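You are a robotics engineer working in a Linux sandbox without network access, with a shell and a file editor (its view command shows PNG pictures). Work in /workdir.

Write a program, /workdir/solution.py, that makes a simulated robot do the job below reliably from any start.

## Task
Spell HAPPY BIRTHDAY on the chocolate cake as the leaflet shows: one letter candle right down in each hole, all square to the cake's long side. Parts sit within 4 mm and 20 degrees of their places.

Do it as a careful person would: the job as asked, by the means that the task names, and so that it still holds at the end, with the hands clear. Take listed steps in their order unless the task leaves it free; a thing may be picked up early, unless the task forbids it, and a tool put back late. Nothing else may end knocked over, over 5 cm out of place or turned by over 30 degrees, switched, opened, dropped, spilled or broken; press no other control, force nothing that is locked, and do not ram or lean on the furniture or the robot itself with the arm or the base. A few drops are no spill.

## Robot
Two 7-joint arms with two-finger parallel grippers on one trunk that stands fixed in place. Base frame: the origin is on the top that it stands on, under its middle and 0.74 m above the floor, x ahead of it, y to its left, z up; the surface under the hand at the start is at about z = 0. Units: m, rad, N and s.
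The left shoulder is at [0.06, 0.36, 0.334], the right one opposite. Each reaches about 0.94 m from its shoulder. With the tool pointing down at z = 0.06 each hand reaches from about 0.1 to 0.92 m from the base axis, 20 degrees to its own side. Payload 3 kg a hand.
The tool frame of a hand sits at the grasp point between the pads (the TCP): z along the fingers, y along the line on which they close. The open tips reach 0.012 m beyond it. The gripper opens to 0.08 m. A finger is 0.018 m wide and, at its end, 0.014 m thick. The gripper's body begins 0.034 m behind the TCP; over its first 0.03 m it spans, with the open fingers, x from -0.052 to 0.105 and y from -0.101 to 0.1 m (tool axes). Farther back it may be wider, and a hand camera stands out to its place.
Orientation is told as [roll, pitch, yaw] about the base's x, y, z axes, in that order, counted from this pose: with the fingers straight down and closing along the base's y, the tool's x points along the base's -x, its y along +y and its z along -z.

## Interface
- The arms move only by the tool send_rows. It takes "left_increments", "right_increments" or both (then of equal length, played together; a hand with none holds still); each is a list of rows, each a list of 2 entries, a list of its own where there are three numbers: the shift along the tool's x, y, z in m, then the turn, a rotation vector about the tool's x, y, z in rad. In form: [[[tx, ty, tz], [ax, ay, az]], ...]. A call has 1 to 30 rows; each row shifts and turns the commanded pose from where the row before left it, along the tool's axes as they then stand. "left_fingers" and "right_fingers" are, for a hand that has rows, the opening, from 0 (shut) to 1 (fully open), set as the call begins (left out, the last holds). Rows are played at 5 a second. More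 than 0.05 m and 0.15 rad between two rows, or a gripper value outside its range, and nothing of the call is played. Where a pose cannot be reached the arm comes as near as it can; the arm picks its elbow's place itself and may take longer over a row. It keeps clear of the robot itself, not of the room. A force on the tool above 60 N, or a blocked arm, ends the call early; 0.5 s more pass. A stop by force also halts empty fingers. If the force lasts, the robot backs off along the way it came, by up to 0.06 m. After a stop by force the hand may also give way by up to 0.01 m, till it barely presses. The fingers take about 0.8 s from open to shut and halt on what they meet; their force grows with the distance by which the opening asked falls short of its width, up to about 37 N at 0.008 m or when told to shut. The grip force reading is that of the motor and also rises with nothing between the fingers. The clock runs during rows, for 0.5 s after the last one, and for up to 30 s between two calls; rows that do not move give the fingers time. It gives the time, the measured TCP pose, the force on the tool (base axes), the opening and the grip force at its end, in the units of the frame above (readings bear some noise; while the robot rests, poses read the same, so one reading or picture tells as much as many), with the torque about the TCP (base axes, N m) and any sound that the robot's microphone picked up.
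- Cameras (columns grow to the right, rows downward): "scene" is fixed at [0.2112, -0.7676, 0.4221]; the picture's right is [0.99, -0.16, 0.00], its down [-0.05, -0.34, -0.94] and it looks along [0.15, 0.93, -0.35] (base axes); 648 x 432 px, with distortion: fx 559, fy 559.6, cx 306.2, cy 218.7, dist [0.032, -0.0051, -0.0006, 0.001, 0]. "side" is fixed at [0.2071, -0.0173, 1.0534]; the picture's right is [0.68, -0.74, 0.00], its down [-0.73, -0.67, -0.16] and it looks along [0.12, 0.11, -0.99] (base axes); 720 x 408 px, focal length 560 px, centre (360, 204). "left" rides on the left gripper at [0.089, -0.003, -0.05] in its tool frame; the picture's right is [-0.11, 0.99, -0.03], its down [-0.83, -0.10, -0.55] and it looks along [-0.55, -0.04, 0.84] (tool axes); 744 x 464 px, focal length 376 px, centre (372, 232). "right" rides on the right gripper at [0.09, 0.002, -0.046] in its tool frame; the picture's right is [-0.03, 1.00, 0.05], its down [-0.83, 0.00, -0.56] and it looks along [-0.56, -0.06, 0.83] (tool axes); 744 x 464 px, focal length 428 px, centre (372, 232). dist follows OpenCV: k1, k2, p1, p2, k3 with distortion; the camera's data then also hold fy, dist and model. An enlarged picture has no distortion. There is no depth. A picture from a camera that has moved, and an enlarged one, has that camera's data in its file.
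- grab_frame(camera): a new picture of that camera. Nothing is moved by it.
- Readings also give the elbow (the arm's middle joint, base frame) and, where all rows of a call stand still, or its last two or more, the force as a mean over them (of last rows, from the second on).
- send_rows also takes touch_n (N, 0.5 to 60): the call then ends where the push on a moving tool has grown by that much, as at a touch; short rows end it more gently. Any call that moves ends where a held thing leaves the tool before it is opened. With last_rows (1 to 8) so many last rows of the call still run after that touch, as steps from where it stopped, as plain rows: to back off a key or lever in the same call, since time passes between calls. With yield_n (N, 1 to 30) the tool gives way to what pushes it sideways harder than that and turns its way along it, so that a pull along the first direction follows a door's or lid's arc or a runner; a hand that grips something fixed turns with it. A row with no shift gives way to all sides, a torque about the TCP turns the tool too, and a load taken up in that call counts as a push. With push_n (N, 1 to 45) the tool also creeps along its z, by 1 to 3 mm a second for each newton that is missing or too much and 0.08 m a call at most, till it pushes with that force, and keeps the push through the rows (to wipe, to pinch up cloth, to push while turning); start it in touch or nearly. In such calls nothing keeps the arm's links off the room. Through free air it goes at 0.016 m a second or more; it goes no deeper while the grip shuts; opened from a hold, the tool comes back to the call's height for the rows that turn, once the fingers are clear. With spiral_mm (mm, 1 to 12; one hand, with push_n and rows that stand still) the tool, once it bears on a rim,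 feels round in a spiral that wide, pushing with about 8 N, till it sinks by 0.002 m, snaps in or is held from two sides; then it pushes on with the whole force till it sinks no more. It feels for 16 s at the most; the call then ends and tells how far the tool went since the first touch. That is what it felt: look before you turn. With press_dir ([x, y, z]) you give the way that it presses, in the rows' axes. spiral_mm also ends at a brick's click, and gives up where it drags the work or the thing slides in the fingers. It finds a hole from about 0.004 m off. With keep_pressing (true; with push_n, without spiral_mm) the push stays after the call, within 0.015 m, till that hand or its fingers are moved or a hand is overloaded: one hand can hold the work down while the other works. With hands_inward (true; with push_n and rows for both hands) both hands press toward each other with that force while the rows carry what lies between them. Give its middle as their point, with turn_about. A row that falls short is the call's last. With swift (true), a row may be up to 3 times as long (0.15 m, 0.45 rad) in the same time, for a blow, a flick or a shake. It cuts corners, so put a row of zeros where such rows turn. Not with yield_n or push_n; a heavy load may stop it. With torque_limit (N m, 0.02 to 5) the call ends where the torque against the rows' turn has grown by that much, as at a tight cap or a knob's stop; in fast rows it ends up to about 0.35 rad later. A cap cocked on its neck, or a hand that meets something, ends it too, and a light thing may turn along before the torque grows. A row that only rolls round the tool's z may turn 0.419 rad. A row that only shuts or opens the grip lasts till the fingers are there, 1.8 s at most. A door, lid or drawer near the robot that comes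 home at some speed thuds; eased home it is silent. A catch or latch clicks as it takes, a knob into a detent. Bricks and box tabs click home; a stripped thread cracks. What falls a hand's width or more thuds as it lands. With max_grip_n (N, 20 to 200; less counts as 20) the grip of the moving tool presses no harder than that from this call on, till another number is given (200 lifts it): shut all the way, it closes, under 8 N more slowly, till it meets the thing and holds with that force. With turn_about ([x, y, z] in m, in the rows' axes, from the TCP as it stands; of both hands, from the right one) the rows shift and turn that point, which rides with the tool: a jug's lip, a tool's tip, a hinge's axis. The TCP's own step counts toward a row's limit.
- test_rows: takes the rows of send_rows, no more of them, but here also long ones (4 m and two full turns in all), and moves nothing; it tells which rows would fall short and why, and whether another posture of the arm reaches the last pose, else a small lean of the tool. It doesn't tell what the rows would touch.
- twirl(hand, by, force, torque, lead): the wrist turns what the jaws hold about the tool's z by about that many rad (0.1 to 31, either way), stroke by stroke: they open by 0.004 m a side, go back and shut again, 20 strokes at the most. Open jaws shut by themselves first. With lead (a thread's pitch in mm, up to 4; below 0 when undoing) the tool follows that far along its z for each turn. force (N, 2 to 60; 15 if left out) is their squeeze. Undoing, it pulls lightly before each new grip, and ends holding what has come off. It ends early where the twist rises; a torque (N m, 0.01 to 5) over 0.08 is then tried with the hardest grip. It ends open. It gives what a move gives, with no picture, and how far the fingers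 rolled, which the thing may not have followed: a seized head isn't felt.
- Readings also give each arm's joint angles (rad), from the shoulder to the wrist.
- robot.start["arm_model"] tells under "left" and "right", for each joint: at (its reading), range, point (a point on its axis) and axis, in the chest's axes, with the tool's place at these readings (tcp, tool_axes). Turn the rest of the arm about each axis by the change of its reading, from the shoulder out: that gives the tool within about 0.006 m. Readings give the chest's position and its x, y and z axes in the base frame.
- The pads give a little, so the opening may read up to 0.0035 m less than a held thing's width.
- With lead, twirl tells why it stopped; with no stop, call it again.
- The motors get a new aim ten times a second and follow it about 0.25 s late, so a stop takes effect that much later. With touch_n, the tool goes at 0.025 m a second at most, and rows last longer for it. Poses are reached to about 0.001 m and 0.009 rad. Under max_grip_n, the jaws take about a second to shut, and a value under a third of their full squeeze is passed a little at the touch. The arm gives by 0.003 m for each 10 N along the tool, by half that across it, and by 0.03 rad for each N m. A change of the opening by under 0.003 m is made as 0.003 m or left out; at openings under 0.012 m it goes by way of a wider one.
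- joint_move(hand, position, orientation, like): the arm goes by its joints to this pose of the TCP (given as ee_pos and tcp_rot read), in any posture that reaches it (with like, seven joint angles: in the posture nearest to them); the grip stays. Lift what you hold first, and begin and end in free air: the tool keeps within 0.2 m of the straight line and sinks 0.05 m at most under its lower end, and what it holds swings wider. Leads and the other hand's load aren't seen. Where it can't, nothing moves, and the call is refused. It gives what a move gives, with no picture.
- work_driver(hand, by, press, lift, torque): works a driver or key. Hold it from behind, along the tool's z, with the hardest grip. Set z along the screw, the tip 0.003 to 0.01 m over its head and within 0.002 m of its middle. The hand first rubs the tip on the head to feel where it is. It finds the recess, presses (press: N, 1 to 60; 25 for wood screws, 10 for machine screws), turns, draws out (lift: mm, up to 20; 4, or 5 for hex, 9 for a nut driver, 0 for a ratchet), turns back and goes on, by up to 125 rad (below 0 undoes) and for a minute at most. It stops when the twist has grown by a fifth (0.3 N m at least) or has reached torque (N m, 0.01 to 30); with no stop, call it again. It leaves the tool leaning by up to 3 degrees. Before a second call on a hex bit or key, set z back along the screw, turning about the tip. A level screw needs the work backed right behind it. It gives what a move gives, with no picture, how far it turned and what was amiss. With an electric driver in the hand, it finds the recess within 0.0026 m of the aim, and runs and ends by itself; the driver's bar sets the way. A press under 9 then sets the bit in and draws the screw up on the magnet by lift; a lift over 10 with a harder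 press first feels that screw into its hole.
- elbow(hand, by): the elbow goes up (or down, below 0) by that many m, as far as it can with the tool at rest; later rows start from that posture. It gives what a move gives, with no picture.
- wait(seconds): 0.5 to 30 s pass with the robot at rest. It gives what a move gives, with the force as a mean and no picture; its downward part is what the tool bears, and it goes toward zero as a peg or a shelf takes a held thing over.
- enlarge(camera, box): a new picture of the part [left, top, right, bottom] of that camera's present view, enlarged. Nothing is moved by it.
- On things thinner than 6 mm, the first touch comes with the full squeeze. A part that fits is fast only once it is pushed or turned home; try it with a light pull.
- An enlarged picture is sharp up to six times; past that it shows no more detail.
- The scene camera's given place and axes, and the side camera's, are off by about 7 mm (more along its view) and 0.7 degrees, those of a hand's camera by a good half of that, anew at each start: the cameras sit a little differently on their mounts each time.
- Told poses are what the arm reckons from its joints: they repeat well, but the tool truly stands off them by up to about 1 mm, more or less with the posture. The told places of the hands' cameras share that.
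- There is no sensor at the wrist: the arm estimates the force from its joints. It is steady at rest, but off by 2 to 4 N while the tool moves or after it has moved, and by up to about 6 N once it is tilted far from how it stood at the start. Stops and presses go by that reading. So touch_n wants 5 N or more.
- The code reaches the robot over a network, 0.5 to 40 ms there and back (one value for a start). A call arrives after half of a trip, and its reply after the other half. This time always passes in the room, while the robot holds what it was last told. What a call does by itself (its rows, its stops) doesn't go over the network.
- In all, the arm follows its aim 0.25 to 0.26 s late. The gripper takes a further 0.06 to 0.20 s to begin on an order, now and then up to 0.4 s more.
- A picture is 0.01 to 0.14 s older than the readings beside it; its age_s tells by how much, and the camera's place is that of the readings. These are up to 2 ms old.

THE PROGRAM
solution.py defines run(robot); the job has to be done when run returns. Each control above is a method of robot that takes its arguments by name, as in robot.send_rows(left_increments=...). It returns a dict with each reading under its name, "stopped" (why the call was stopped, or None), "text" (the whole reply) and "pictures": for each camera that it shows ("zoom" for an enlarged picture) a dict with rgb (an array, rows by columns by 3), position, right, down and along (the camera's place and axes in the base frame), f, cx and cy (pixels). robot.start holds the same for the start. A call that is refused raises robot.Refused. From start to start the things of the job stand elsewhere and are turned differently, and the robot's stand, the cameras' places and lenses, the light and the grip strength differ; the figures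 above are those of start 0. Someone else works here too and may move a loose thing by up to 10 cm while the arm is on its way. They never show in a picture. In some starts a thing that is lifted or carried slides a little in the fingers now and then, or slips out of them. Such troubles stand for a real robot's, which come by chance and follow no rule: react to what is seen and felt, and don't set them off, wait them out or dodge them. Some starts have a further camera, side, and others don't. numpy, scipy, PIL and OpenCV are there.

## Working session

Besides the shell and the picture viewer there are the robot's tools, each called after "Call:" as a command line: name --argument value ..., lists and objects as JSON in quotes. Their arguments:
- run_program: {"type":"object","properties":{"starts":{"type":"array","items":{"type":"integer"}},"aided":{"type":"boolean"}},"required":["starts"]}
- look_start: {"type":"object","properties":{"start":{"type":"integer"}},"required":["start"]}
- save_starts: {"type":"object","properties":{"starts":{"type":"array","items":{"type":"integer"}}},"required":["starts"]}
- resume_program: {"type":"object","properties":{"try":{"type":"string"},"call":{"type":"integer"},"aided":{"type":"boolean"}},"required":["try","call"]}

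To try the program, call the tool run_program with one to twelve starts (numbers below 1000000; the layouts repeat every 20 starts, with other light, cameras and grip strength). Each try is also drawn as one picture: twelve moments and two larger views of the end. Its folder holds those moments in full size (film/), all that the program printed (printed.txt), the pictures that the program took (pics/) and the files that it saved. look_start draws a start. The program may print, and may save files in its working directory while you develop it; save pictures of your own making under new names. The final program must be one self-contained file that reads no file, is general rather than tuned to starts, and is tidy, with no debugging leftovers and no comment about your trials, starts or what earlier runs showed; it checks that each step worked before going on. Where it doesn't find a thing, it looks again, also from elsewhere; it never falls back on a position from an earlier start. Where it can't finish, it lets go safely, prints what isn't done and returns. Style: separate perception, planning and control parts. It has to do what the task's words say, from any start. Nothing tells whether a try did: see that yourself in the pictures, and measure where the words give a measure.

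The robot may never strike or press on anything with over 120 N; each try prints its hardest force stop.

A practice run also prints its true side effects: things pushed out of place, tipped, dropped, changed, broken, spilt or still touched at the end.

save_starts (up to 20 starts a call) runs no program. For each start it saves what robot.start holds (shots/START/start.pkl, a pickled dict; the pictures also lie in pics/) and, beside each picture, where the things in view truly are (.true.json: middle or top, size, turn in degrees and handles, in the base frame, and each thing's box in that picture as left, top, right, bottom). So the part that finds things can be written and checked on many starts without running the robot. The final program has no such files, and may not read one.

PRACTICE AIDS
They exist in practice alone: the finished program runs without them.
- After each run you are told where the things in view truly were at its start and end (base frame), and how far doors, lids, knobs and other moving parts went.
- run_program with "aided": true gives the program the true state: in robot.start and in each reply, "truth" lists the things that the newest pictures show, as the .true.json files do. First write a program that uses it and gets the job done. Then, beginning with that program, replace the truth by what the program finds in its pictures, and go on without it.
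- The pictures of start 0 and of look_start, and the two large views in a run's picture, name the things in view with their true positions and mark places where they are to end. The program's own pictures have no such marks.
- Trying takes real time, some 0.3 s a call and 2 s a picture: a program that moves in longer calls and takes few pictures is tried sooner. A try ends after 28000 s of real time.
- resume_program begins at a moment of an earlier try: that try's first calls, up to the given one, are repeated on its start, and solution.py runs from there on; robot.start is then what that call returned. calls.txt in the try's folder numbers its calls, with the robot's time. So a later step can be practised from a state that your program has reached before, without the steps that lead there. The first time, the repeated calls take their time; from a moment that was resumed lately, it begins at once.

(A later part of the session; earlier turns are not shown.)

Call:
run_program --starts '[400,401,402,403,404,405,406,407,408,409]'

```text
start 400: the program ran to its end; ended at 744 s after 492 calls; force stops 0; side effects: none; picture: runs/035_start400/film.png
truly, at the start (base frame, m): chocolate sheet cake middle [0.383, 0.068, 0.037], turned -81.0 degrees; letter h candle middle [0.397, -0.239, 0.038], turned -90.0 degrees; letter a candle middle [0.413, 0.287, 0.038], turned -88.0 degrees; letter p candle middle [0.323, -0.245, 0.038], turned -94.0 degrees; letter p candle middle [0.337, 0.288, 0.038], turned -89.0 degrees; letter y candle middle [0.412, 0.407, 0.038], turned -102.0 degrees; letter b candle middle [0.261, 0.288, 0.038], turned -85.0 degrees; letter i candle middle [0.404, -0.297, 0.038], turned -70.0 degrees; letter r candle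 middle [0.24, -0.193, 0.038], turned -87.0 degrees; letter t candle middle [0.413, 0.348, 0.038], turned -95.0 degrees; letter h candle middle [0.336, 0.407, 0.038], turned -92.0 degrees; letter d candle middle [0.39, -0.176, 0.038], turned -73.0 degrees; letter a candle middle [0.314, -0.185, 0.038], turned -64.0 degrees; letter y candle middle [0.337, 0.346, 0.038], turned -81.0 degrees; birthday greeting leaflet middle [0.609, 0.071, 0.133], turned -84.0 degrees; large candle stand middle [0.337, 0.347, 0.013], turned -90.0 degrees
truly, at the end (base frame, m): chocolate sheet cake middle [0.383, 0.068, 0.037], turned -81.0 degrees; letter h candle middle [0.407, 0.132, 0.074], turned -82.0 degrees; letter a candle middle [0.363, -0.011, 0.074], turned -82.0 degrees; letter p candle middle [0.415, 0.073, 0.074], turned -82.0 degrees; letter p candle middle [0.42, 0.043, 0.074], turned -81.0 degrees; letter y candle middle [0.425, 0.012, 0.074], turned -82.0 degrees; letter b candle middle [0.335, 0.169, 0.074], turned -82.0 degrees; letter i candle middle [0.341, 0.137, 0.074], turned -82.0 degrees; letter r candle middle [0.344, 0.107, 0.074], turned -81.0 degrees; letter t candle middle [0.35, 0.079, 0.074], turned -81.0 degrees; letter h candle middle [0.353, 0.047, 0.074], turned -81.0 degrees; letter d candle middle [0.358, 0.018, 0.074], turned -81.0 degrees; letter a candle middle [0.411, 0.103, 0.074], turned -81.0 degrees; letter y candle middle [0.367, -0.043, 0.074], turned -81.0 degrees
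HAPPY BIRTHDAY stands on the cake.

start 401: the program ran to its end; ended at 751 s after 501 calls; force stops 0; side effects: none; picture: runs/035_start401/film.png
truly, at the start (base frame, m): chocolate sheet cake middle [0.382, -0.046, 0.029], turned -105.0 degrees; letter h candle middle [0.373, -0.33, 0.029], turned -95.0 degrees; letter a candle middle [0.471, 0.231, 0.029], turned -91.0 degrees; letter p candle middle [0.299, -0.329, 0.029], turned -99.0 degrees; letter p candle middle [0.398, 0.235, 0.029], turned -102.0 degrees; letter y candle middle [0.479, 0.349, 0.029], turned -105.0 degrees; letter b candle middle [0.322, 0.239, 0.029], turned -88.0 degrees; letter i candle middle [0.374, -0.388, 0.029], turned -88.0 degrees; letter r candle middle [0.222, -0.27, 0.029], turned -92.0 degrees; letter t candle middle [0.474, 0.292, 0.029], turned -98.0 degrees; letter h candle middle [0.402, 0.353, 0.029], turned -95.0 degrees; letter d candle middle [0.372, -0.267, 0.029], turned -86.0 degrees; letter a candle middle [0.299, -0.269, 0.029], turned -81.0 degrees; letter y candle middle [0.401, 0.293, 0.029], turned -84.0 degrees; birthday greeting leaflet middle [0.628, -0.08, 0.125], turned -98.0 degrees; large candle stand middle [0.4, 0.294, 0.005], turned -93.0 degrees
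truly, at the end (base frame, m): chocolate sheet cake middle [0.382, -0.046, 0.029], turned -105.0 degrees; letter h candle middle [0.347, -0.052, 0.066], turned -106.0 degrees; letter a candle middle [0.421, -0.026, 0.066], turned -105.0 degrees; letter p candle middle [0.407, -0.082, 0.066], turned -105.0 degrees; letter p candle middle [0.414, -0.053, 0.066], turned -105.0 degrees; letter y candle middle [0.325, -0.141, 0.066], turned -104.0 degrees; letter b candle middle [0.377, 0.065, 0.066], turned -105.0 degrees; letter i candle middle [0.369, 0.035, 0.066], turned -105.0 degrees; letter r candle middle [0.362, 0.007, 0.066], turned -105.0 degrees; letter t candle middle [0.355, -0.022, 0.066], turned -104.0 degrees; letter h candle middle [0.429, 0.004, 0.066], turned -105.0 degrees; letter d candle middle [0.34, -0.081, 0.066], turned -104.0 degrees; letter a candle middle [0.332, -0.111, 0.066], turned -105.0 degrees; letter y candle middle [0.399, -0.113, 0.066], turned -105.0 degrees
HAPPY BIRTHDAY stands on the cake.

start 402: the program ran to its end; ended at 938 s after 583 calls; force stops 0; side effects: none; picture: runs/035_start402/film.png
truly, at the start (base frame, m): chocolate sheet cake middle [0.286, -0.051, 0.036], turned -98.0 degrees; letter h candle middle [0.341, -0.342, 0.036], turned -97.0 degrees; letter a candle middle [0.372, 0.276, 0.036], turned -86.0 degrees; letter p candle middle [0.267, -0.338, 0.036], turned -101.0 degrees; letter p candle middle [0.299, 0.274, 0.036], turned -97.0 degrees; letter y candle middle [0.37, 0.394, 0.036], turned -100.0 degrees; letter b candle middle [0.223, 0.27, 0.036], turned -83.0 degrees; letter i candle middle [0.34, -0.4, 0.036], turned -90.0 degrees; letter r candle middle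 [0.192, -0.278, 0.036], turned -94.0 degrees; letter t candle middle [0.37, 0.337, 0.036], turned -93.0 degrees; letter h candle middle [0.292, 0.391, 0.036], turned -90.0 degrees; letter d candle middle [0.342, -0.279, 0.036], turned -79.0 degrees; letter a candle middle [0.266, -0.279, 0.036], turned -83.0 degrees; letter y candle middle [0.297, 0.331, 0.036], turned -79.0 degrees; birthday greeting leaflet middle [0.553, -0.029, 0.132], turned -96.0 degrees; large candle stand middle [0.296, 0.332, 0.012], turned -88.0 degrees
truly, at the end (base frame, m): chocolate sheet cake middle [0.286, -0.051, 0.036], turned -98.0 degrees; letter h candle middle [0.326, 0.005, 0.072], turned -100.0 degrees; letter a candle middle [0.322, -0.025, 0.072], turned -97.0 degrees; letter p candle middle [0.314, -0.085, 0.073], turned -99.0 degrees; letter p candle middle [0.318, -0.055, 0.072], turned -97.0 degrees; letter y candle middle [0.309, -0.116, 0.072], turned -98.0 degrees; letter b candle middle [0.269, 0.059, 0.072], turned -98.0 degrees; letter i candle middle [0.266, 0.029, 0.072], turned -98.0 degrees; letter r candle middle [0.26, -0.001, 0.072], turned -97.0 degrees; letter t candle middle [0.257, -0.031, 0.072], turned -99.0 degrees; letter h candle middle [0.251, -0.062, 0.073], turned -98.0 degrees; letter d candle middle [0.247, -0.091, 0.072], turned -98.0 degrees; letter a candle middle [0.243, -0.122, 0.072], turned -98.0 degrees; letter y candle middle [0.239, -0.152, 0.072], turned -99.0 degrees
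Setback: the right arm can't get down to the I
HAPPY BIRTHDAY stands on the cake.

start 403: the program ran to its end; ended at 790 s after 516 calls; force stops 0; side effects: none; picture: runs/035_start403/film.png
truly, at the start (base frame, m): chocolate sheet cake middle [0.304, 0.025, 0.037], turned -52.0 degrees; letter h candle middle [0.378, -0.332, 0.037], turned -121.0 degrees; letter a candle middle [0.431, 0.291, 0.037], turned -96.0 degrees; letter p candle middle [0.307, -0.296, 0.037], turned -125.0 degrees; letter p candle middle [0.355, 0.302, 0.037], turned -107.0 degrees; letter y candle middle [0.451, 0.413, 0.037], turned -110.0 degrees; letter b candle middle [0.277, 0.313, 0.037], turned -93.0 degrees; letter i candle middle [0.35, -0.385, 0.037], turned -114.0 degrees; letter r candle middle [0.262, -0.205, 0.037], turned -118.0 degrees; letter t candle middle [0.44, 0.354, 0.037], turned -103.0 degrees; letter h candle middle [0.373, 0.424, 0.037], turned -100.0 degrees; letter d candle middle [0.404, -0.272, 0.037], turned -105.0 degrees; letter a candle middle [0.332, -0.238, 0.037], turned -109.0 degrees; letter y candle middle [0.364, 0.362, 0.037], turned -89.0 degrees; birthday greeting leaflet middle [0.604, 0.005, 0.131], turned -97.0 degrees; large candle stand middle [0.363, 0.363, 0.012], turned -98.0 degrees
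truly, at the end (base frame, m): chocolate sheet cake middle [0.304, 0.025, 0.037], turned -52.0 degrees; letter h candle middle [0.293, 0.095, 0.075], turned -53.0 degrees; letter a candle middle [0.312, 0.07, 0.075], turned -52.0 degrees; letter p candle middle [0.349, 0.021, 0.075], turned -52.0 degrees; letter p candle middle [0.33, 0.046, 0.075], turned -52.0 degrees; letter y candle middle [0.368, -0.004, 0.075], turned -52.0 degrees; letter b candle middle [0.21, 0.091, 0.075], turned -53.0 degrees; letter i candle middle [0.23, 0.065, 0.075], turned -53.0 degrees; letter r candle middle [0.248, 0.042, 0.075], turned -52.0 degrees; letter t candle middle [0.268, 0.018, 0.075], turned -52.0 degrees; letter h candle middle [0.287, -0.009, 0.075], turned -52.0 degrees; letter d candle middle [0.306, -0.033, 0.075], turned -53.0 degrees; letter a candle middle [0.326, -0.059, 0.075], turned -52.0 degrees; letter y candle middle [0.345, -0.084, 0.075], turned -52.0 degrees
HAPPY BIRTHDAY stands on the cake.

start 404: the program ran to its end; ended at 804 s after 516 calls; force stops 0; side effects: none; picture: runs/035_start404/film.png
truly, at the start (base frame, m): chocolate sheet cake middle [0.384, -0.062, 0.032], turned 101.0 degrees; letter h candle middle [0.44, -0.345, 0.033], turned -76.0 degrees; letter a candle middle [0.44, 0.266, 0.033], turned -78.0 degrees; letter p candle middle [0.371, -0.368, 0.033], turned -71.0 degrees; letter p candle middle [0.368, 0.254, 0.033], turned -89.0 degrees; letter y candle middle [0.421, 0.383, 0.033], turned -92.0 degrees; letter b candle middle [0.293, 0.24, 0.033], turned -75.0 degrees; letter i candle middle [0.46, -0.399, 0.033], turned -69.0 degrees; letter r candle middle [0.279, -0.338, 0.033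], turned -75.0 degrees; letter t candle middle [0.429, 0.326, 0.033], turned -85.0 degrees; letter h candle middle [0.345, 0.369, 0.033], turned -82.0 degrees; letter d candle middle [0.419, -0.286, 0.033], turned -58.0 degrees; letter a candle middle [0.35, -0.312, 0.033], turned -41.0 degrees; letter y candle middle [0.358, 0.311, 0.033], turned -71.0 degrees; birthday greeting leaflet middle [0.626, -0.073, 0.128], turned -88.0 degrees; small candle stand middle [0.371, -0.369, 0.008], turned -70.0 degrees
truly, at the end (base frame, m): chocolate sheet cake middle [0.384, -0.062, 0.032], turned 101.0 degrees; letter h candle middle [0.364, -0.127, 0.069], turned 100.0 degrees; letter a candle middle [0.358, -0.098, 0.069], turned 101.0 degrees; letter p candle middle [0.346, -0.039, 0.069], turned 101.0 degrees; letter p candle middle [0.352, -0.069, 0.069], turned 101.0 degrees; letter y candle middle [0.341, -0.008, 0.069], turned 100.0 degrees; letter b candle middle [0.435, -0.16, 0.069], turned 101.0 degrees; letter i candle middle [0.43, -0.13, 0.069], turned 101.0 degrees; letter r candle middle [0.425, -0.1, 0.069], turned 100.0 degrees; letter t candle middle [0.418, -0.07, 0.069], turned 101.0 degrees; letter h candle middle [0.411, -0.04, 0.069], turned 97.0 degrees; letter d candle middle [0.407, -0.012, 0.069], turned 99.0 degrees; letter a candle middle [0.401, 0.018, 0.069], turned 100.0 degrees; letter y candle middle [0.395, 0.048, 0.069], turned 101.0 degrees
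HAPPY BIRTHDAY stands on the cake.

start 405: the program ran to its end; ended at 854 s after 532 calls; force stops 0; side effects: none; picture: runs/035_start405/film.png
truly, at the start (base frame, m): chocolate sheet cake middle [0.383, 0.061, 0.029], turned -92.0 degrees; letter h candle middle [0.417, -0.283, 0.03], turned -60.0 degrees; letter a candle middle [0.387, 0.28, 0.03], turned -89.0 degrees; letter p candle middle [0.36, -0.322, 0.03], turned -66.0 degrees; letter p candle middle [0.318, 0.282, 0.03], turned -100.0 degrees; letter y candle middle [0.391, 0.391, 0.03], turned -103.0 degrees; letter b candle middle [0.247, 0.283, 0.03], turned -86.0 degrees; letter i candle middle [0.449, -0.327, 0.03], turned -53.0 degrees; letter r candle middle [0.27, -0.318, 0.03], turned -57.0 degrees; letter t candle middle [0.388, 0.337, 0.03], turned -96.0 degrees; letter h candle middle [0.318, 0.392, 0.03], turned -93.0 degrees; letter d candle middle [0.383, -0.235, 0.03], turned -40.0 degrees; letter a candle middle [0.327, -0.276, 0.03], turned -46.0 degrees; letter y candle middle [0.32, 0.336, 0.03], turned -82.0 degrees; birthday greeting leaflet middle [0.616, -0.001, 0.128], turned -85.0 degrees; large candle stand middle [0.319, 0.337, 0.007], turned -91.0 degrees
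truly, at the end (base frame, m): chocolate sheet cake middle [0.383, 0.061, 0.029], turned -92.0 degrees; letter h candle middle [0.414, 0.116, 0.064], turned -93.0 degrees; letter a candle middle [0.414, 0.089, 0.064], turned -92.0 degrees; letter p candle middle [0.414, 0.061, 0.064], turned -91.0 degrees; letter p candle middle [0.412, 0.033, 0.064], turned -91.0 degrees; letter y candle middle [0.412, 0.003, 0.064], turned -92.0 degrees; letter b candle middle [0.357, 0.161, 0.064], turned -91.0 degrees; letter i candle middle [0.356, 0.133, 0.064], turned -92.0 degrees; letter r candle middle [0.355, 0.104, 0.064], turned -91.0 degrees; letter t candle middle [0.353, 0.077, 0.064], turned -91.0 degrees; letter h candle middle [0.354, 0.048, 0.064], turned -91.0 degrees; letter d candle middle [0.352, 0.02, 0.064], turned -91.0 degrees; letter a candle middle [0.352, -0.009, 0.064], turned -91.0 degrees; letter y candle middle [0.351, -0.036, 0.064], turned -92.0 degrees
Setback: the spike of the B doesn't show clearly
HAPPY BIRTHDAY stands on the cake.

start 406: the program ran to its end; ended at 777 s after 517 calls; force stops 0; side effects: none; picture: runs/035_start406/film.png
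truly, at the start (base frame, m): chocolate sheet cake middle [0.388, -0.062, 0.032], turned -70.0 degrees; letter h candle middle [0.438, -0.433, 0.033], turned -93.0 degrees; letter a candle middle [0.421, 0.187, 0.033], turned -77.0 degrees; letter p candle middle [0.362, -0.434, 0.033], turned -97.0 degrees; letter p candle middle [0.348, 0.173, 0.033], turned -88.0 degrees; letter y candle middle [0.4, 0.303, 0.033], turned -91.0 degrees; letter b candle middle [0.274, 0.159, 0.033], turned -74.0 degrees; letter i candle middle [0.439, -0.491, 0.033], turned -86.0 degrees; letter r candle middle [0.283, -0.378, 0.033], turned -90.0 degrees; letter t candle middle [0.409, 0.246, 0.033], turned -84.0 degrees; letter h candle middle [0.326, 0.289, 0.033], turned -81.0 degrees; letter d candle middle [0.433, -0.371, 0.033], turned -75.0 degrees; letter a candle middle [0.357, -0.375, 0.033], turned -79.0 degrees; letter y candle middle [0.338, 0.23, 0.033], turned -70.0 degrees; birthday greeting leaflet middle [0.638, -0.076, 0.128], turned -88.0 degrees; large candle stand middle [0.336, 0.231, 0.008], turned -79.0 degrees
truly, at the end (base frame, m): chocolate sheet cake middle [0.388, -0.062, 0.032], turned -70.0 degrees; letter h candle middle [0.398, 0.007, 0.069], turned -68.0 degrees; letter a candle middle [0.408, -0.024, 0.069], turned -70.0 degrees; letter p candle middle [0.428, -0.078, 0.069], turned -70.0 degrees; letter p candle middle [0.418, -0.05, 0.069], turned -70.0 degrees; letter y candle middle [0.439, -0.108, 0.069], turned -70.0 degrees; letter b candle middle [0.322, 0.027, 0.069], turned -69.0 degrees; letter i candle middle [0.332, -0.003, 0.069], turned -70.0 degrees; letter r candle middle [0.341, -0.03, 0.069], turned -73.0 degrees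; letter t candle middle [0.352, -0.06, 0.069], turned -70.0 degrees; letter h candle middle [0.362, -0.088, 0.069], turned -69.0 degrees; letter d candle middle [0.373, -0.115, 0.069], turned -69.0 degrees; letter a candle middle [0.383, -0.145, 0.069], turned -70.0 degrees; letter y candle middle [0.394, -0.171, 0.069], turned -70.0 degrees
Setback: the left arm found no clear way
Setback: the right arm fell short: stopped in row 2 (right hand): the arm was blocked (arm near the robot's body); the commanded pose is now the measured one
HAPPY BIRTHDAY stands on the cake.

start 407: the program ran to its end; ended at 783 s after 505 calls; force stops 0; side effects: none; picture: runs/035_start407/film.png
truly, at the start (base frame, m): chocolate sheet cake middle [0.306, 0.039, 0.03], turned -1.0 degrees; letter h candle middle [0.492, -0.313, 0.031], turned -99.0 degrees; letter a candle middle [0.409, 0.362, 0.031], turned -79.0 degrees; letter p candle middle [0.417, -0.306, 0.031], turned -100.0 degrees; letter p candle middle [0.332, 0.35, 0.031], turned -90.0 degrees; letter y candle middle [0.388, 0.482, 0.031], turned -93.0 degrees; letter b candle middle [0.255, 0.337, 0.031], turned -76.0 degrees; letter i candle middle [0.489, -0.375, 0.031], turned -92.0 degrees; letter r candle middle [0.343, -0.24, 0.031], turned -96.0 degrees; letter t candle middle [0.399, 0.423, 0.031], turned -86.0 degrees; letter h candle middle [0.311, 0.47, 0.031], turned -83.0 degrees; letter d candle middle [0.497, -0.249, 0.031], turned -82.0 degrees; letter a candle middle [0.42, -0.244, 0.031], turned -85.0 degrees; letter y candle middle [0.322, 0.408, 0.031], turned -72.0 degrees; birthday greeting leaflet middle [0.62, 0.113, 0.125], turned -84.0 degrees; large candle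 stand middle [0.322, 0.41, 0.006], turned -81.0 degrees
truly, at the end (base frame, m): chocolate sheet cake middle [0.306, 0.039, 0.03], turned -1.0 degrees; letter h candle middle [0.246, 0.074, 0.068], turned -1.0 degrees; letter a candle middle [0.277, 0.073, 0.068], turned -1.0 degrees; letter p candle middle [0.306, 0.071, 0.068], turned -1.0 degrees; letter p candle middle [0.337, 0.072, 0.068], turned -1.0 degrees; letter y candle middle [0.37, 0.07, 0.068], turned -1.0 degrees; letter b candle middle [0.197, 0.008, 0.068], turned -1.0 degrees; letter i candle middle [0.229, 0.007, 0.068], turned -1.0 degrees; letter r candle middle [0.259, 0.007, 0.068], turned -1.0 degrees; letter t candle middle [0.291, 0.006, 0.068], turned -1.0 degrees; letter h candle middle [0.321, 0.006, 0.068], turned -1.0 degrees; letter d candle middle [0.352, 0.005, 0.068], turned -1.0 degrees; letter a candle middle [0.384, 0.005, 0.068], turned -1.0 degrees; letter y candle middle [0.414, 0.003, 0.068], turned -1.0 degrees
HAPPY BIRTHDAY stands on the cake.

start 408: the program ran to its end; ended at 882 s after 571 calls; force stops 0; side effects: none; picture: runs/035_start408/film.png
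truly, at the start (base frame, m): chocolate sheet cake middle [0.347, -0.054, 0.026], turned -82.0 degrees; letter h candle middle [0.347, -0.375, 0.026], turned -107.0 degrees; letter a candle middle [0.408, 0.219, 0.026], turned -108.0 degrees; letter p candle middle [0.278, -0.36, 0.026], turned -111.0 degrees; letter p candle middle [0.341, 0.243, 0.026], turned -119.0 degrees; letter y candle middle [0.446, 0.325, 0.026], turned -122.0 degrees; letter b candle middle [0.273, 0.268, 0.026], turned -105.0 degrees; letter i candle middle [0.338, -0.431, 0.026], turned -106.0 degrees; letter r candle middle [0.217, -0.29, 0.026], turned -104.0 degrees; letter t candle middle [0.361, 0.295, 0.026], turned 80.0 degrees; letter h candle middle [0.379, 0.349, 0.026], turned -112.0 degrees; letter d candle middle [0.358, -0.317, 0.026], turned -89.0 degrees; letter a candle middle [0.286, -0.303, 0.026], turned -93.0 degrees; letter y candle middle [0.428, 0.273, 0.026], turned 64.0 degrees; birthday greeting leaflet middle [0.604, -0.021, 0.123], turned -92.0 degrees; small candle stand middle [0.277, -0.361, 0.003], turned -101.0 degrees
truly, at the end (base frame, m): chocolate sheet cake middle [0.348, -0.054, 0.026], turned -82.0 degrees; letter h candle middle [0.32, -0.073, 0.061], turned -82.0 degrees; letter a candle middle [0.373, -0.022, 0.061], turned -81.0 degrees; letter p candle middle [0.382, -0.078, 0.061], turned -81.0 degrees; letter p candle middle [0.378, -0.049, 0.061], turned -82.0 degrees; letter y candle middle [0.386, -0.107, 0.061], turned -81.0 degrees; letter b candle middle [0.303, 0.042, 0.061], turned -82.0 degrees; letter i candle middle [0.306, 0.011, 0.061], turned -82.0 degrees; letter r candle middle [0.31, -0.016, 0.061], turned -82.0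 degrees; letter t candle middle [0.316, -0.045, 0.061], turned 98.0 degrees; letter h candle middle [0.37, 0.006, 0.061], turned -82.0 degrees; letter d candle middle [0.324, -0.101, 0.061], turned -81.0 degrees; letter a candle middle [0.328, -0.131, 0.061], turned -81.0 degrees; letter y candle middle [0.332, -0.158, 0.061], turned 99.0 degrees
Setback: the left arm fell short: stopped in row 8 (left hand): the force on the tool changed by as much as was asked; the commanded pose now lies on the row's line, as far along as the tool got
Setback: the left arm fell short: stopped in row 8 (left hand): the force on the tool changed by as much as was asked; the commanded pose now lies on the row's line, as far along as the tool got
HAPPY BIRTHDAY stands on the cake.

start 409: the program ran to its end; ended at 936 s after 591 calls; force stops 0; side effects: none; picture: runs/035_start409/film.png
truly, at the start (base frame, m): chocolate sheet cake middle [0.32, -0.093, 0.036], turned -93.0 degrees; letter h candle middle [0.327, -0.444, 0.037], turned -102.0 degrees; letter a candle middle [0.397, 0.122, 0.037], turned -95.0 degrees; letter p candle middle [0.249, -0.433, 0.037], turned -106.0 degrees; letter p candle middle [0.321, 0.132, 0.037], turned -106.0 degrees; letter y candle middle [0.414, 0.245, 0.037], turned -109.0 degrees; letter b candle middle [0.243, 0.141, 0.037], turned -109.0 degrees; letter i candle middle [0.319, -0.504, 0.037], turned -95.0 degrees; letter r candle middle [0.176, -0.363, 0.037], turned -99.0 degrees; letter t candle middle [0.405, 0.185, 0.037], turned -102.0 degrees; letter h candle middle [0.336, 0.254, 0.037], turned -99.0 degrees; letter d candle middle [0.332, -0.379, 0.037], turned -84.0 degrees; letter a candle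 middle [0.253, -0.371, 0.037], turned -88.0 degrees; letter y candle middle [0.329, 0.191, 0.037], turned -88.0 degrees; birthday greeting leaflet middle [0.555, -0.182, 0.131], turned -100.0 degrees; small candle stand middle [0.248, -0.435, 0.012], turned -96.0 degrees
truly, at the end (base frame, m): chocolate sheet cake middle [0.32, -0.093, 0.036], turned -93.0 degrees; letter h candle middle [0.286, -0.108, 0.075], turned -93.0 degrees; letter a candle middle [0.282, -0.169, 0.075], turned -93.0 degrees; letter p candle middle [0.352, -0.125, 0.075], turned -93.0 degrees; letter p candle middle [0.354, -0.094, 0.075], turned -93.0 degrees; letter y candle middle [0.28, -0.202, 0.075], turned -93.0 degrees; letter b candle middle [0.292, 0.02, 0.075], turned -93.0 degrees; letter i candle middle [0.291, -0.012, 0.075], turned -93.0 degrees; letter r candle middle [0.289, -0.043, 0.075], turned -92.0 degrees; letter t candle middle [0.288, -0.075, 0.075], turned -93.0 degrees; letter h candle middle [0.356, -0.031, 0.075], turned -93.0 degrees; letter d candle middle [0.284, -0.138, 0.075], turned -94.0 degrees; letter a candle middle [0.356, -0.064, 0.075], turned -93.0 degrees; letter y candle middle [0.35, -0.157, 0.075], turned -93.0 degrees
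Setback: the right arm can't get down to the H
HAPPY BIRTHDAY stands on the cake.
```

```bash
cd /workdir && F='s/ +/ /g; s/^ ?([0-9]+) [0-9]+ [0-9]+\/ ?[0-9]+/\1/; s/array//g'; grep -n SETBACK runs/035_start408/log.txt | cut -c1-120; n=$(grep -n SETBACK runs/035_start408/log.txt | head -1 | cut -d: -f1); sed -n "$((n-25)),$((n+45))p" runs/035_start408/log.txt | sed -E "$F" | cut -c1-260
```

```text
107: 201   322   55/ 460 SETBACK Setback the left arm fell short: stopped in row 8 (left hand): the force on the tool ch
150: 256   410   67/ 599 SETBACK Setback the left arm fell short: stopped in row 8 (left hand): the force on the tool ch
178 confirm P sup 0.89 [] tip [-0.5 -0.8 0.1] mid [-0.5 -0.9 0.1] rot [ 0. -0. 0.4] 
180 confirm P sup 0.94 [] tip [-0.7 -1.2 0.1] mid [-0.6 -0.7 0.1] rot [-0.6 0.1 0.4] 
183 send_ [ 0.275 -0.358 0.082] 0.0086 [-0.2, -1.6, -0.9] []
184 send_ [ 0.276 -0.36 0.179] 0.0086 [2.7, -1.3, -2.1] []
185 joint [ 0.311 -0.251 0.226] 0.0086 [0.2, -2.9, 0.9] []
186 joint [ 0.359 -0.082 0.182] 0.0086 [1.0, -2.8, -1.7] []
186 hole 3 True top [-0.176 0.3 1.101 2.395 -0.375 0.456 -3.358] watch [ 0.201 -0.16 -0.023 2.538 0.42 0.979 -2.111] [0.266 0.105 0.173]
189 rings left 5 of 3 [-0.5 -0.1 -0.5] [ 0. -0.8 0.3]
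189 locate_held P sup 0.71 [0.95] tip [ 6. -0. 3.3] mid [ 3.9 -0.2 3.3] rot [ 0.3 -2.7 0. ] 
190 send_ [ 0.359 -0.082 0.111] 0.0086 [0.3, -2.7, 1.2] []
191 rings left 3 of 3 [-0.7 -0. -0.1] [-0.1 -0.9 0.7]
192 rings right 6 of 4 [0.2 0.2 0.2] [-1. -0.7 -1. ]
192 locate_held P sup 0.67 [0.77 0.75] tip [2.8 0.7 0.2] mid [-1.1 0.2 0. ] rot [ 0.7 -5. -0. ] 
193 send_ [ 0.358 -0.083 0.111] 0.0086 [0.5, -2.4, -0.1] []
194 rings left 3 of 3 [-0.8 0. -0.2] [-0.1 -0.9 0.8]
195 rings right 6 of 4 [0.2 0.3 0.1] [-1. -0.8 -1.3]
195 locate_held P sup 0.62 [0.78 0.54] tip [-0.1 0.1 0.1] mid [-0.4 -0.1 0.1] rot [ 0.2 -0.3 0.1] 
195 locate_held P sup 0.63 [0.79 0.53] tip [-0.1 0.1 0.1] mid [-0.5 -0.1 0.1] rot [ 0.2 -0.5 0.2] 
195 hole 3 True top [-0.176 0.3 1.101 2.395 -0.375 0.456 -3.358] watch [ 0.077 -0.371 -0.041 2.857 0.691 0.865 -2.073] [ 0.306 -0.013 0.132]
197 rings right 7 of 4 [ 0.3 -0.1 0.3] [-1.6 -0.6 -1.5]
197 locate_held P sup 0.56 [0.83 0.49 0.86] tip [0.1 0. 0.2] mid [-0.1 0.1 0.2] rot [-0.1 -0.3 -0.4] 
199 send_ [ 0.381 -0.08 0.108] 0.0086 [0.6, -2.0, 0.8] []
200 send_ [ 0.382 -0.08 0.103] 0.0086 [1.9, -2.0, 0.2] []
201 !! send_rows stopped in row 8 (left hand): the force on the tool changed by as much as was asked; the commanded pose now lies on the row's line, as far along as the tool got []
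201 send_ [ 0.381 -0.08 0.095] 0.0086 [1.9, -1.8, -1.8] []
201 SETBACK Setback the left arm fell short: stopped in row 8 (left hand): the force on the tool changed by as much as was asked; the commanded pose now lies on the row's line, as far along as the tool got [([ 0.117, 0.525, 0.752, 2.271, -0.648, 0.463, -3.192]
204 send_ [ 0.381 -0.08 0.179] 0.0086 [1.3, -0.8, -3.1] []
207 joint [ 0.362 -0.103 0.181] 0.0086 [1.8, -2.1, -1.8] []
207 hole 3 True top [ 0.052 0.325 0.923 2.269 -0.351 0.599 -3.335] watch [ 0.129 -0.16 0.001 2.534 0.408 0.996 -2.149] [0.266 0.105 0.173]
210 rings left 5 of 3 [-0.5 0. -0.3] [-0. -0.6 -0. ]
210 locate_held P sup 0.56 [0.93] tip [ 1. -0.6 0.9] mid [ 1.8 -0.4 0.9] rot [-0.3 1.1 -0. ] 
211 send_ [ 0.361 -0.103 0.111] 0.0086 [0.7, -0.3, 1.5] []
212 rings left 3 of 3 [-1. 0.3 -0. ] [ 0.2 -0.6 0.5]
213 rings right 6 of 4 [0.2 0.1 0.2] [-1. -0.5 -1.1]
213 locate_held P sup 0.41 [0.88 0.65] tip [-0.5 -0.1 -0.5] mid [-0.4 0.1 -0.5] rot [-0.3 0.1 0.2] 
213 locate_held P sup 0.54 [0.89 0.65] tip [-0.3 -0.1 -0.3] mid [-0.2 -0. -0.3] rot [-0.1 0.1 0.8] 
213 hole 3 True top [ 0.052 0.325 0.923 2.269 -0.351 0.599 -3.335] watch [-0.476 -1.188 0.053 2.855 0.288 1.548 -1.65 ] [ 0.367 -0.182 0.328]
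216 rings right 6 of 4 [-0. 0.2 -0.1] [-1.5 -0.8 -0.9]
216 locate_held P sup 0.62 [0.89 0.62 0.91] tip [-0.1 -0.1 0.1] mid [0.8 0.1 0.1] rot [-0.3 1.1 0.2] 
218 send_ [ 0.381 -0.079 0.107] 0.0086 [-0.9, -2.4, 0.3] []
219 send_ [ 0.381 -0.079 0.102] 0.0086 [0.4, -1.7, 1.6] []
220 send_ [ 0.381 -0.079 0.093] 0.0086 [2.3, -1.2, 1.3] []
222 send_ [ 0.381 -0.079 0.079] 0.0086 [0.8, -0.1, 1.3] []
226 seated P sup 0.82 [] tip [ 0.1 -0.2 1. ] mid [-0.1 -0.1 1. ] rot [-0.3 -0.2 0.5] 
226 PICK 4 Y left [ 0.447 0.326 -0.003] w 9 spin 0 tilt 0.0 0.72 [ 0.051 -0.199 0.041 2.752 0.014 0.589 1.086]
233 confirm Y sup 0.97 [] tip [-0.1 -0. 0. ] mid [ 0.2 -0.1 0. ] rot [0.1 0.3 0.8] 
235 confirm Y sup 0.98 [] tip [ 0.5 -0.1 0.1] mid [ 0.6 -0.4 0.1] rot [ 0.3 0. -0.4] 
238 send_ [0.445 0.325 0.083] 0.0086 [0.7, 0.0, -1.6] []
239 send_ [0.446 0.325 0.18 ] 0.0086 [1.1, -0.6, -0.4] []
240 joint [0.468 0.227 0.201] 0.0086 [2.7, -2.1, -0.2] []
241 joint [0.463 0.117 0.223] 0.0086 [1.6, 0.5, 0.6] []
242 joint [0.429 0.002 0.198] 0.0086 [1.3, 0.2, -0.4] []
243 joint [ 0.362 -0.11 0.181] 0.0086 [2.6, -0.2, -0.1] []
243 hole 4 True top [ 0.269 0.325 0.742 2.169 -0.316 0.756 -3.344] watch [ 0.058 -0.264 -0.015 2.413 0.216 1.149 -2.072] [0.308 0.122 0.267]
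246 rings left 5 of 3 [-0.4 -0. -0.3] [ 0.1 -0.3 -0.4]
246 locate_held Y sup 0.91 [0.89] tip [-0.7 -0. -0.4] mid [-0.4 -0.2 -0.4] rot [0.3 0.3 0. ] 
247 send_ [ 0.363 -0.11 0.111] 0.0086 [1.4, -2.0, -1.7] []
248 rings left 4 of 3 [-0.8 0.2 -0.2] [-0.2 -0.8 0.7]
249 rings right 2 of 1 [ 0. 0.4 -0.1] [-1.8 0.1 -0.9]
249 locate_held Y sup 0.91 [0.81 0.76] tip [-1.8 0.4 -0.2] mid [ 0. -0. -0.3] rot [0.6 2.3 0.1] 
249 locate_held Y sup 0.91 [0.81 0.76] tip [-1.8 0.4 -0.2] mid [ 0. -0. -0.3] rot [0.6 2.3 0.1] 
249 hole 4 True top [ 0.269 0.325 0.742 2.169 -0.316 0.756 -3.344] watch [-0.463 -1.165 0.021 2.848 0.257 1.532 -1.65 ] [ 0.367 -0.182 0.328]
252 rings right 4 of 2 [0. 0.3 0.2] [-1.7 -0.2 -1. ]
252 locate_held Y sup 0.77 [0.85 0.67 0.88] tip [-1.6 0.4 -0.4] mid [ 0.4 0.2 -0.5] rot [ 0.3 2.6 -0.1] 
254 send_ [ 0.385 -0.107 0.109] 0.0086 [1.5, -1.8, -1.9] []
255 send_ [ 0.385 -0.106 0.103] 0.0086 [2.1, -2.0, -0.8] []
256 !! send_rows stopped in row 8 (left hand): the force on the tool changed by as much as was asked; the commanded pose now lies on the row's line, as far along as the tool got []
256 send_ [ 0.385 -0.106 0.096] 0.0086 [1.5, -1.5, 0.7] []
256 SETBACK Setback the left arm fell short: stopped in row 8 (left hand): the force on the tool changed by as much as was asked; the commanded pose now lies on the row's line, as far along as the tool got [([ 0.342, 0.518, 0.592, 2.161, -0.492, 0.555, -3.272]
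259 send_ [ 0.385 -0.106 0.18 ] 0.0086 [0.6, -2.7, -1.0] []
262 joint [ 0.366 -0.129 0.182] 0.0086 [2.0, -0.2, 0.1] []
```

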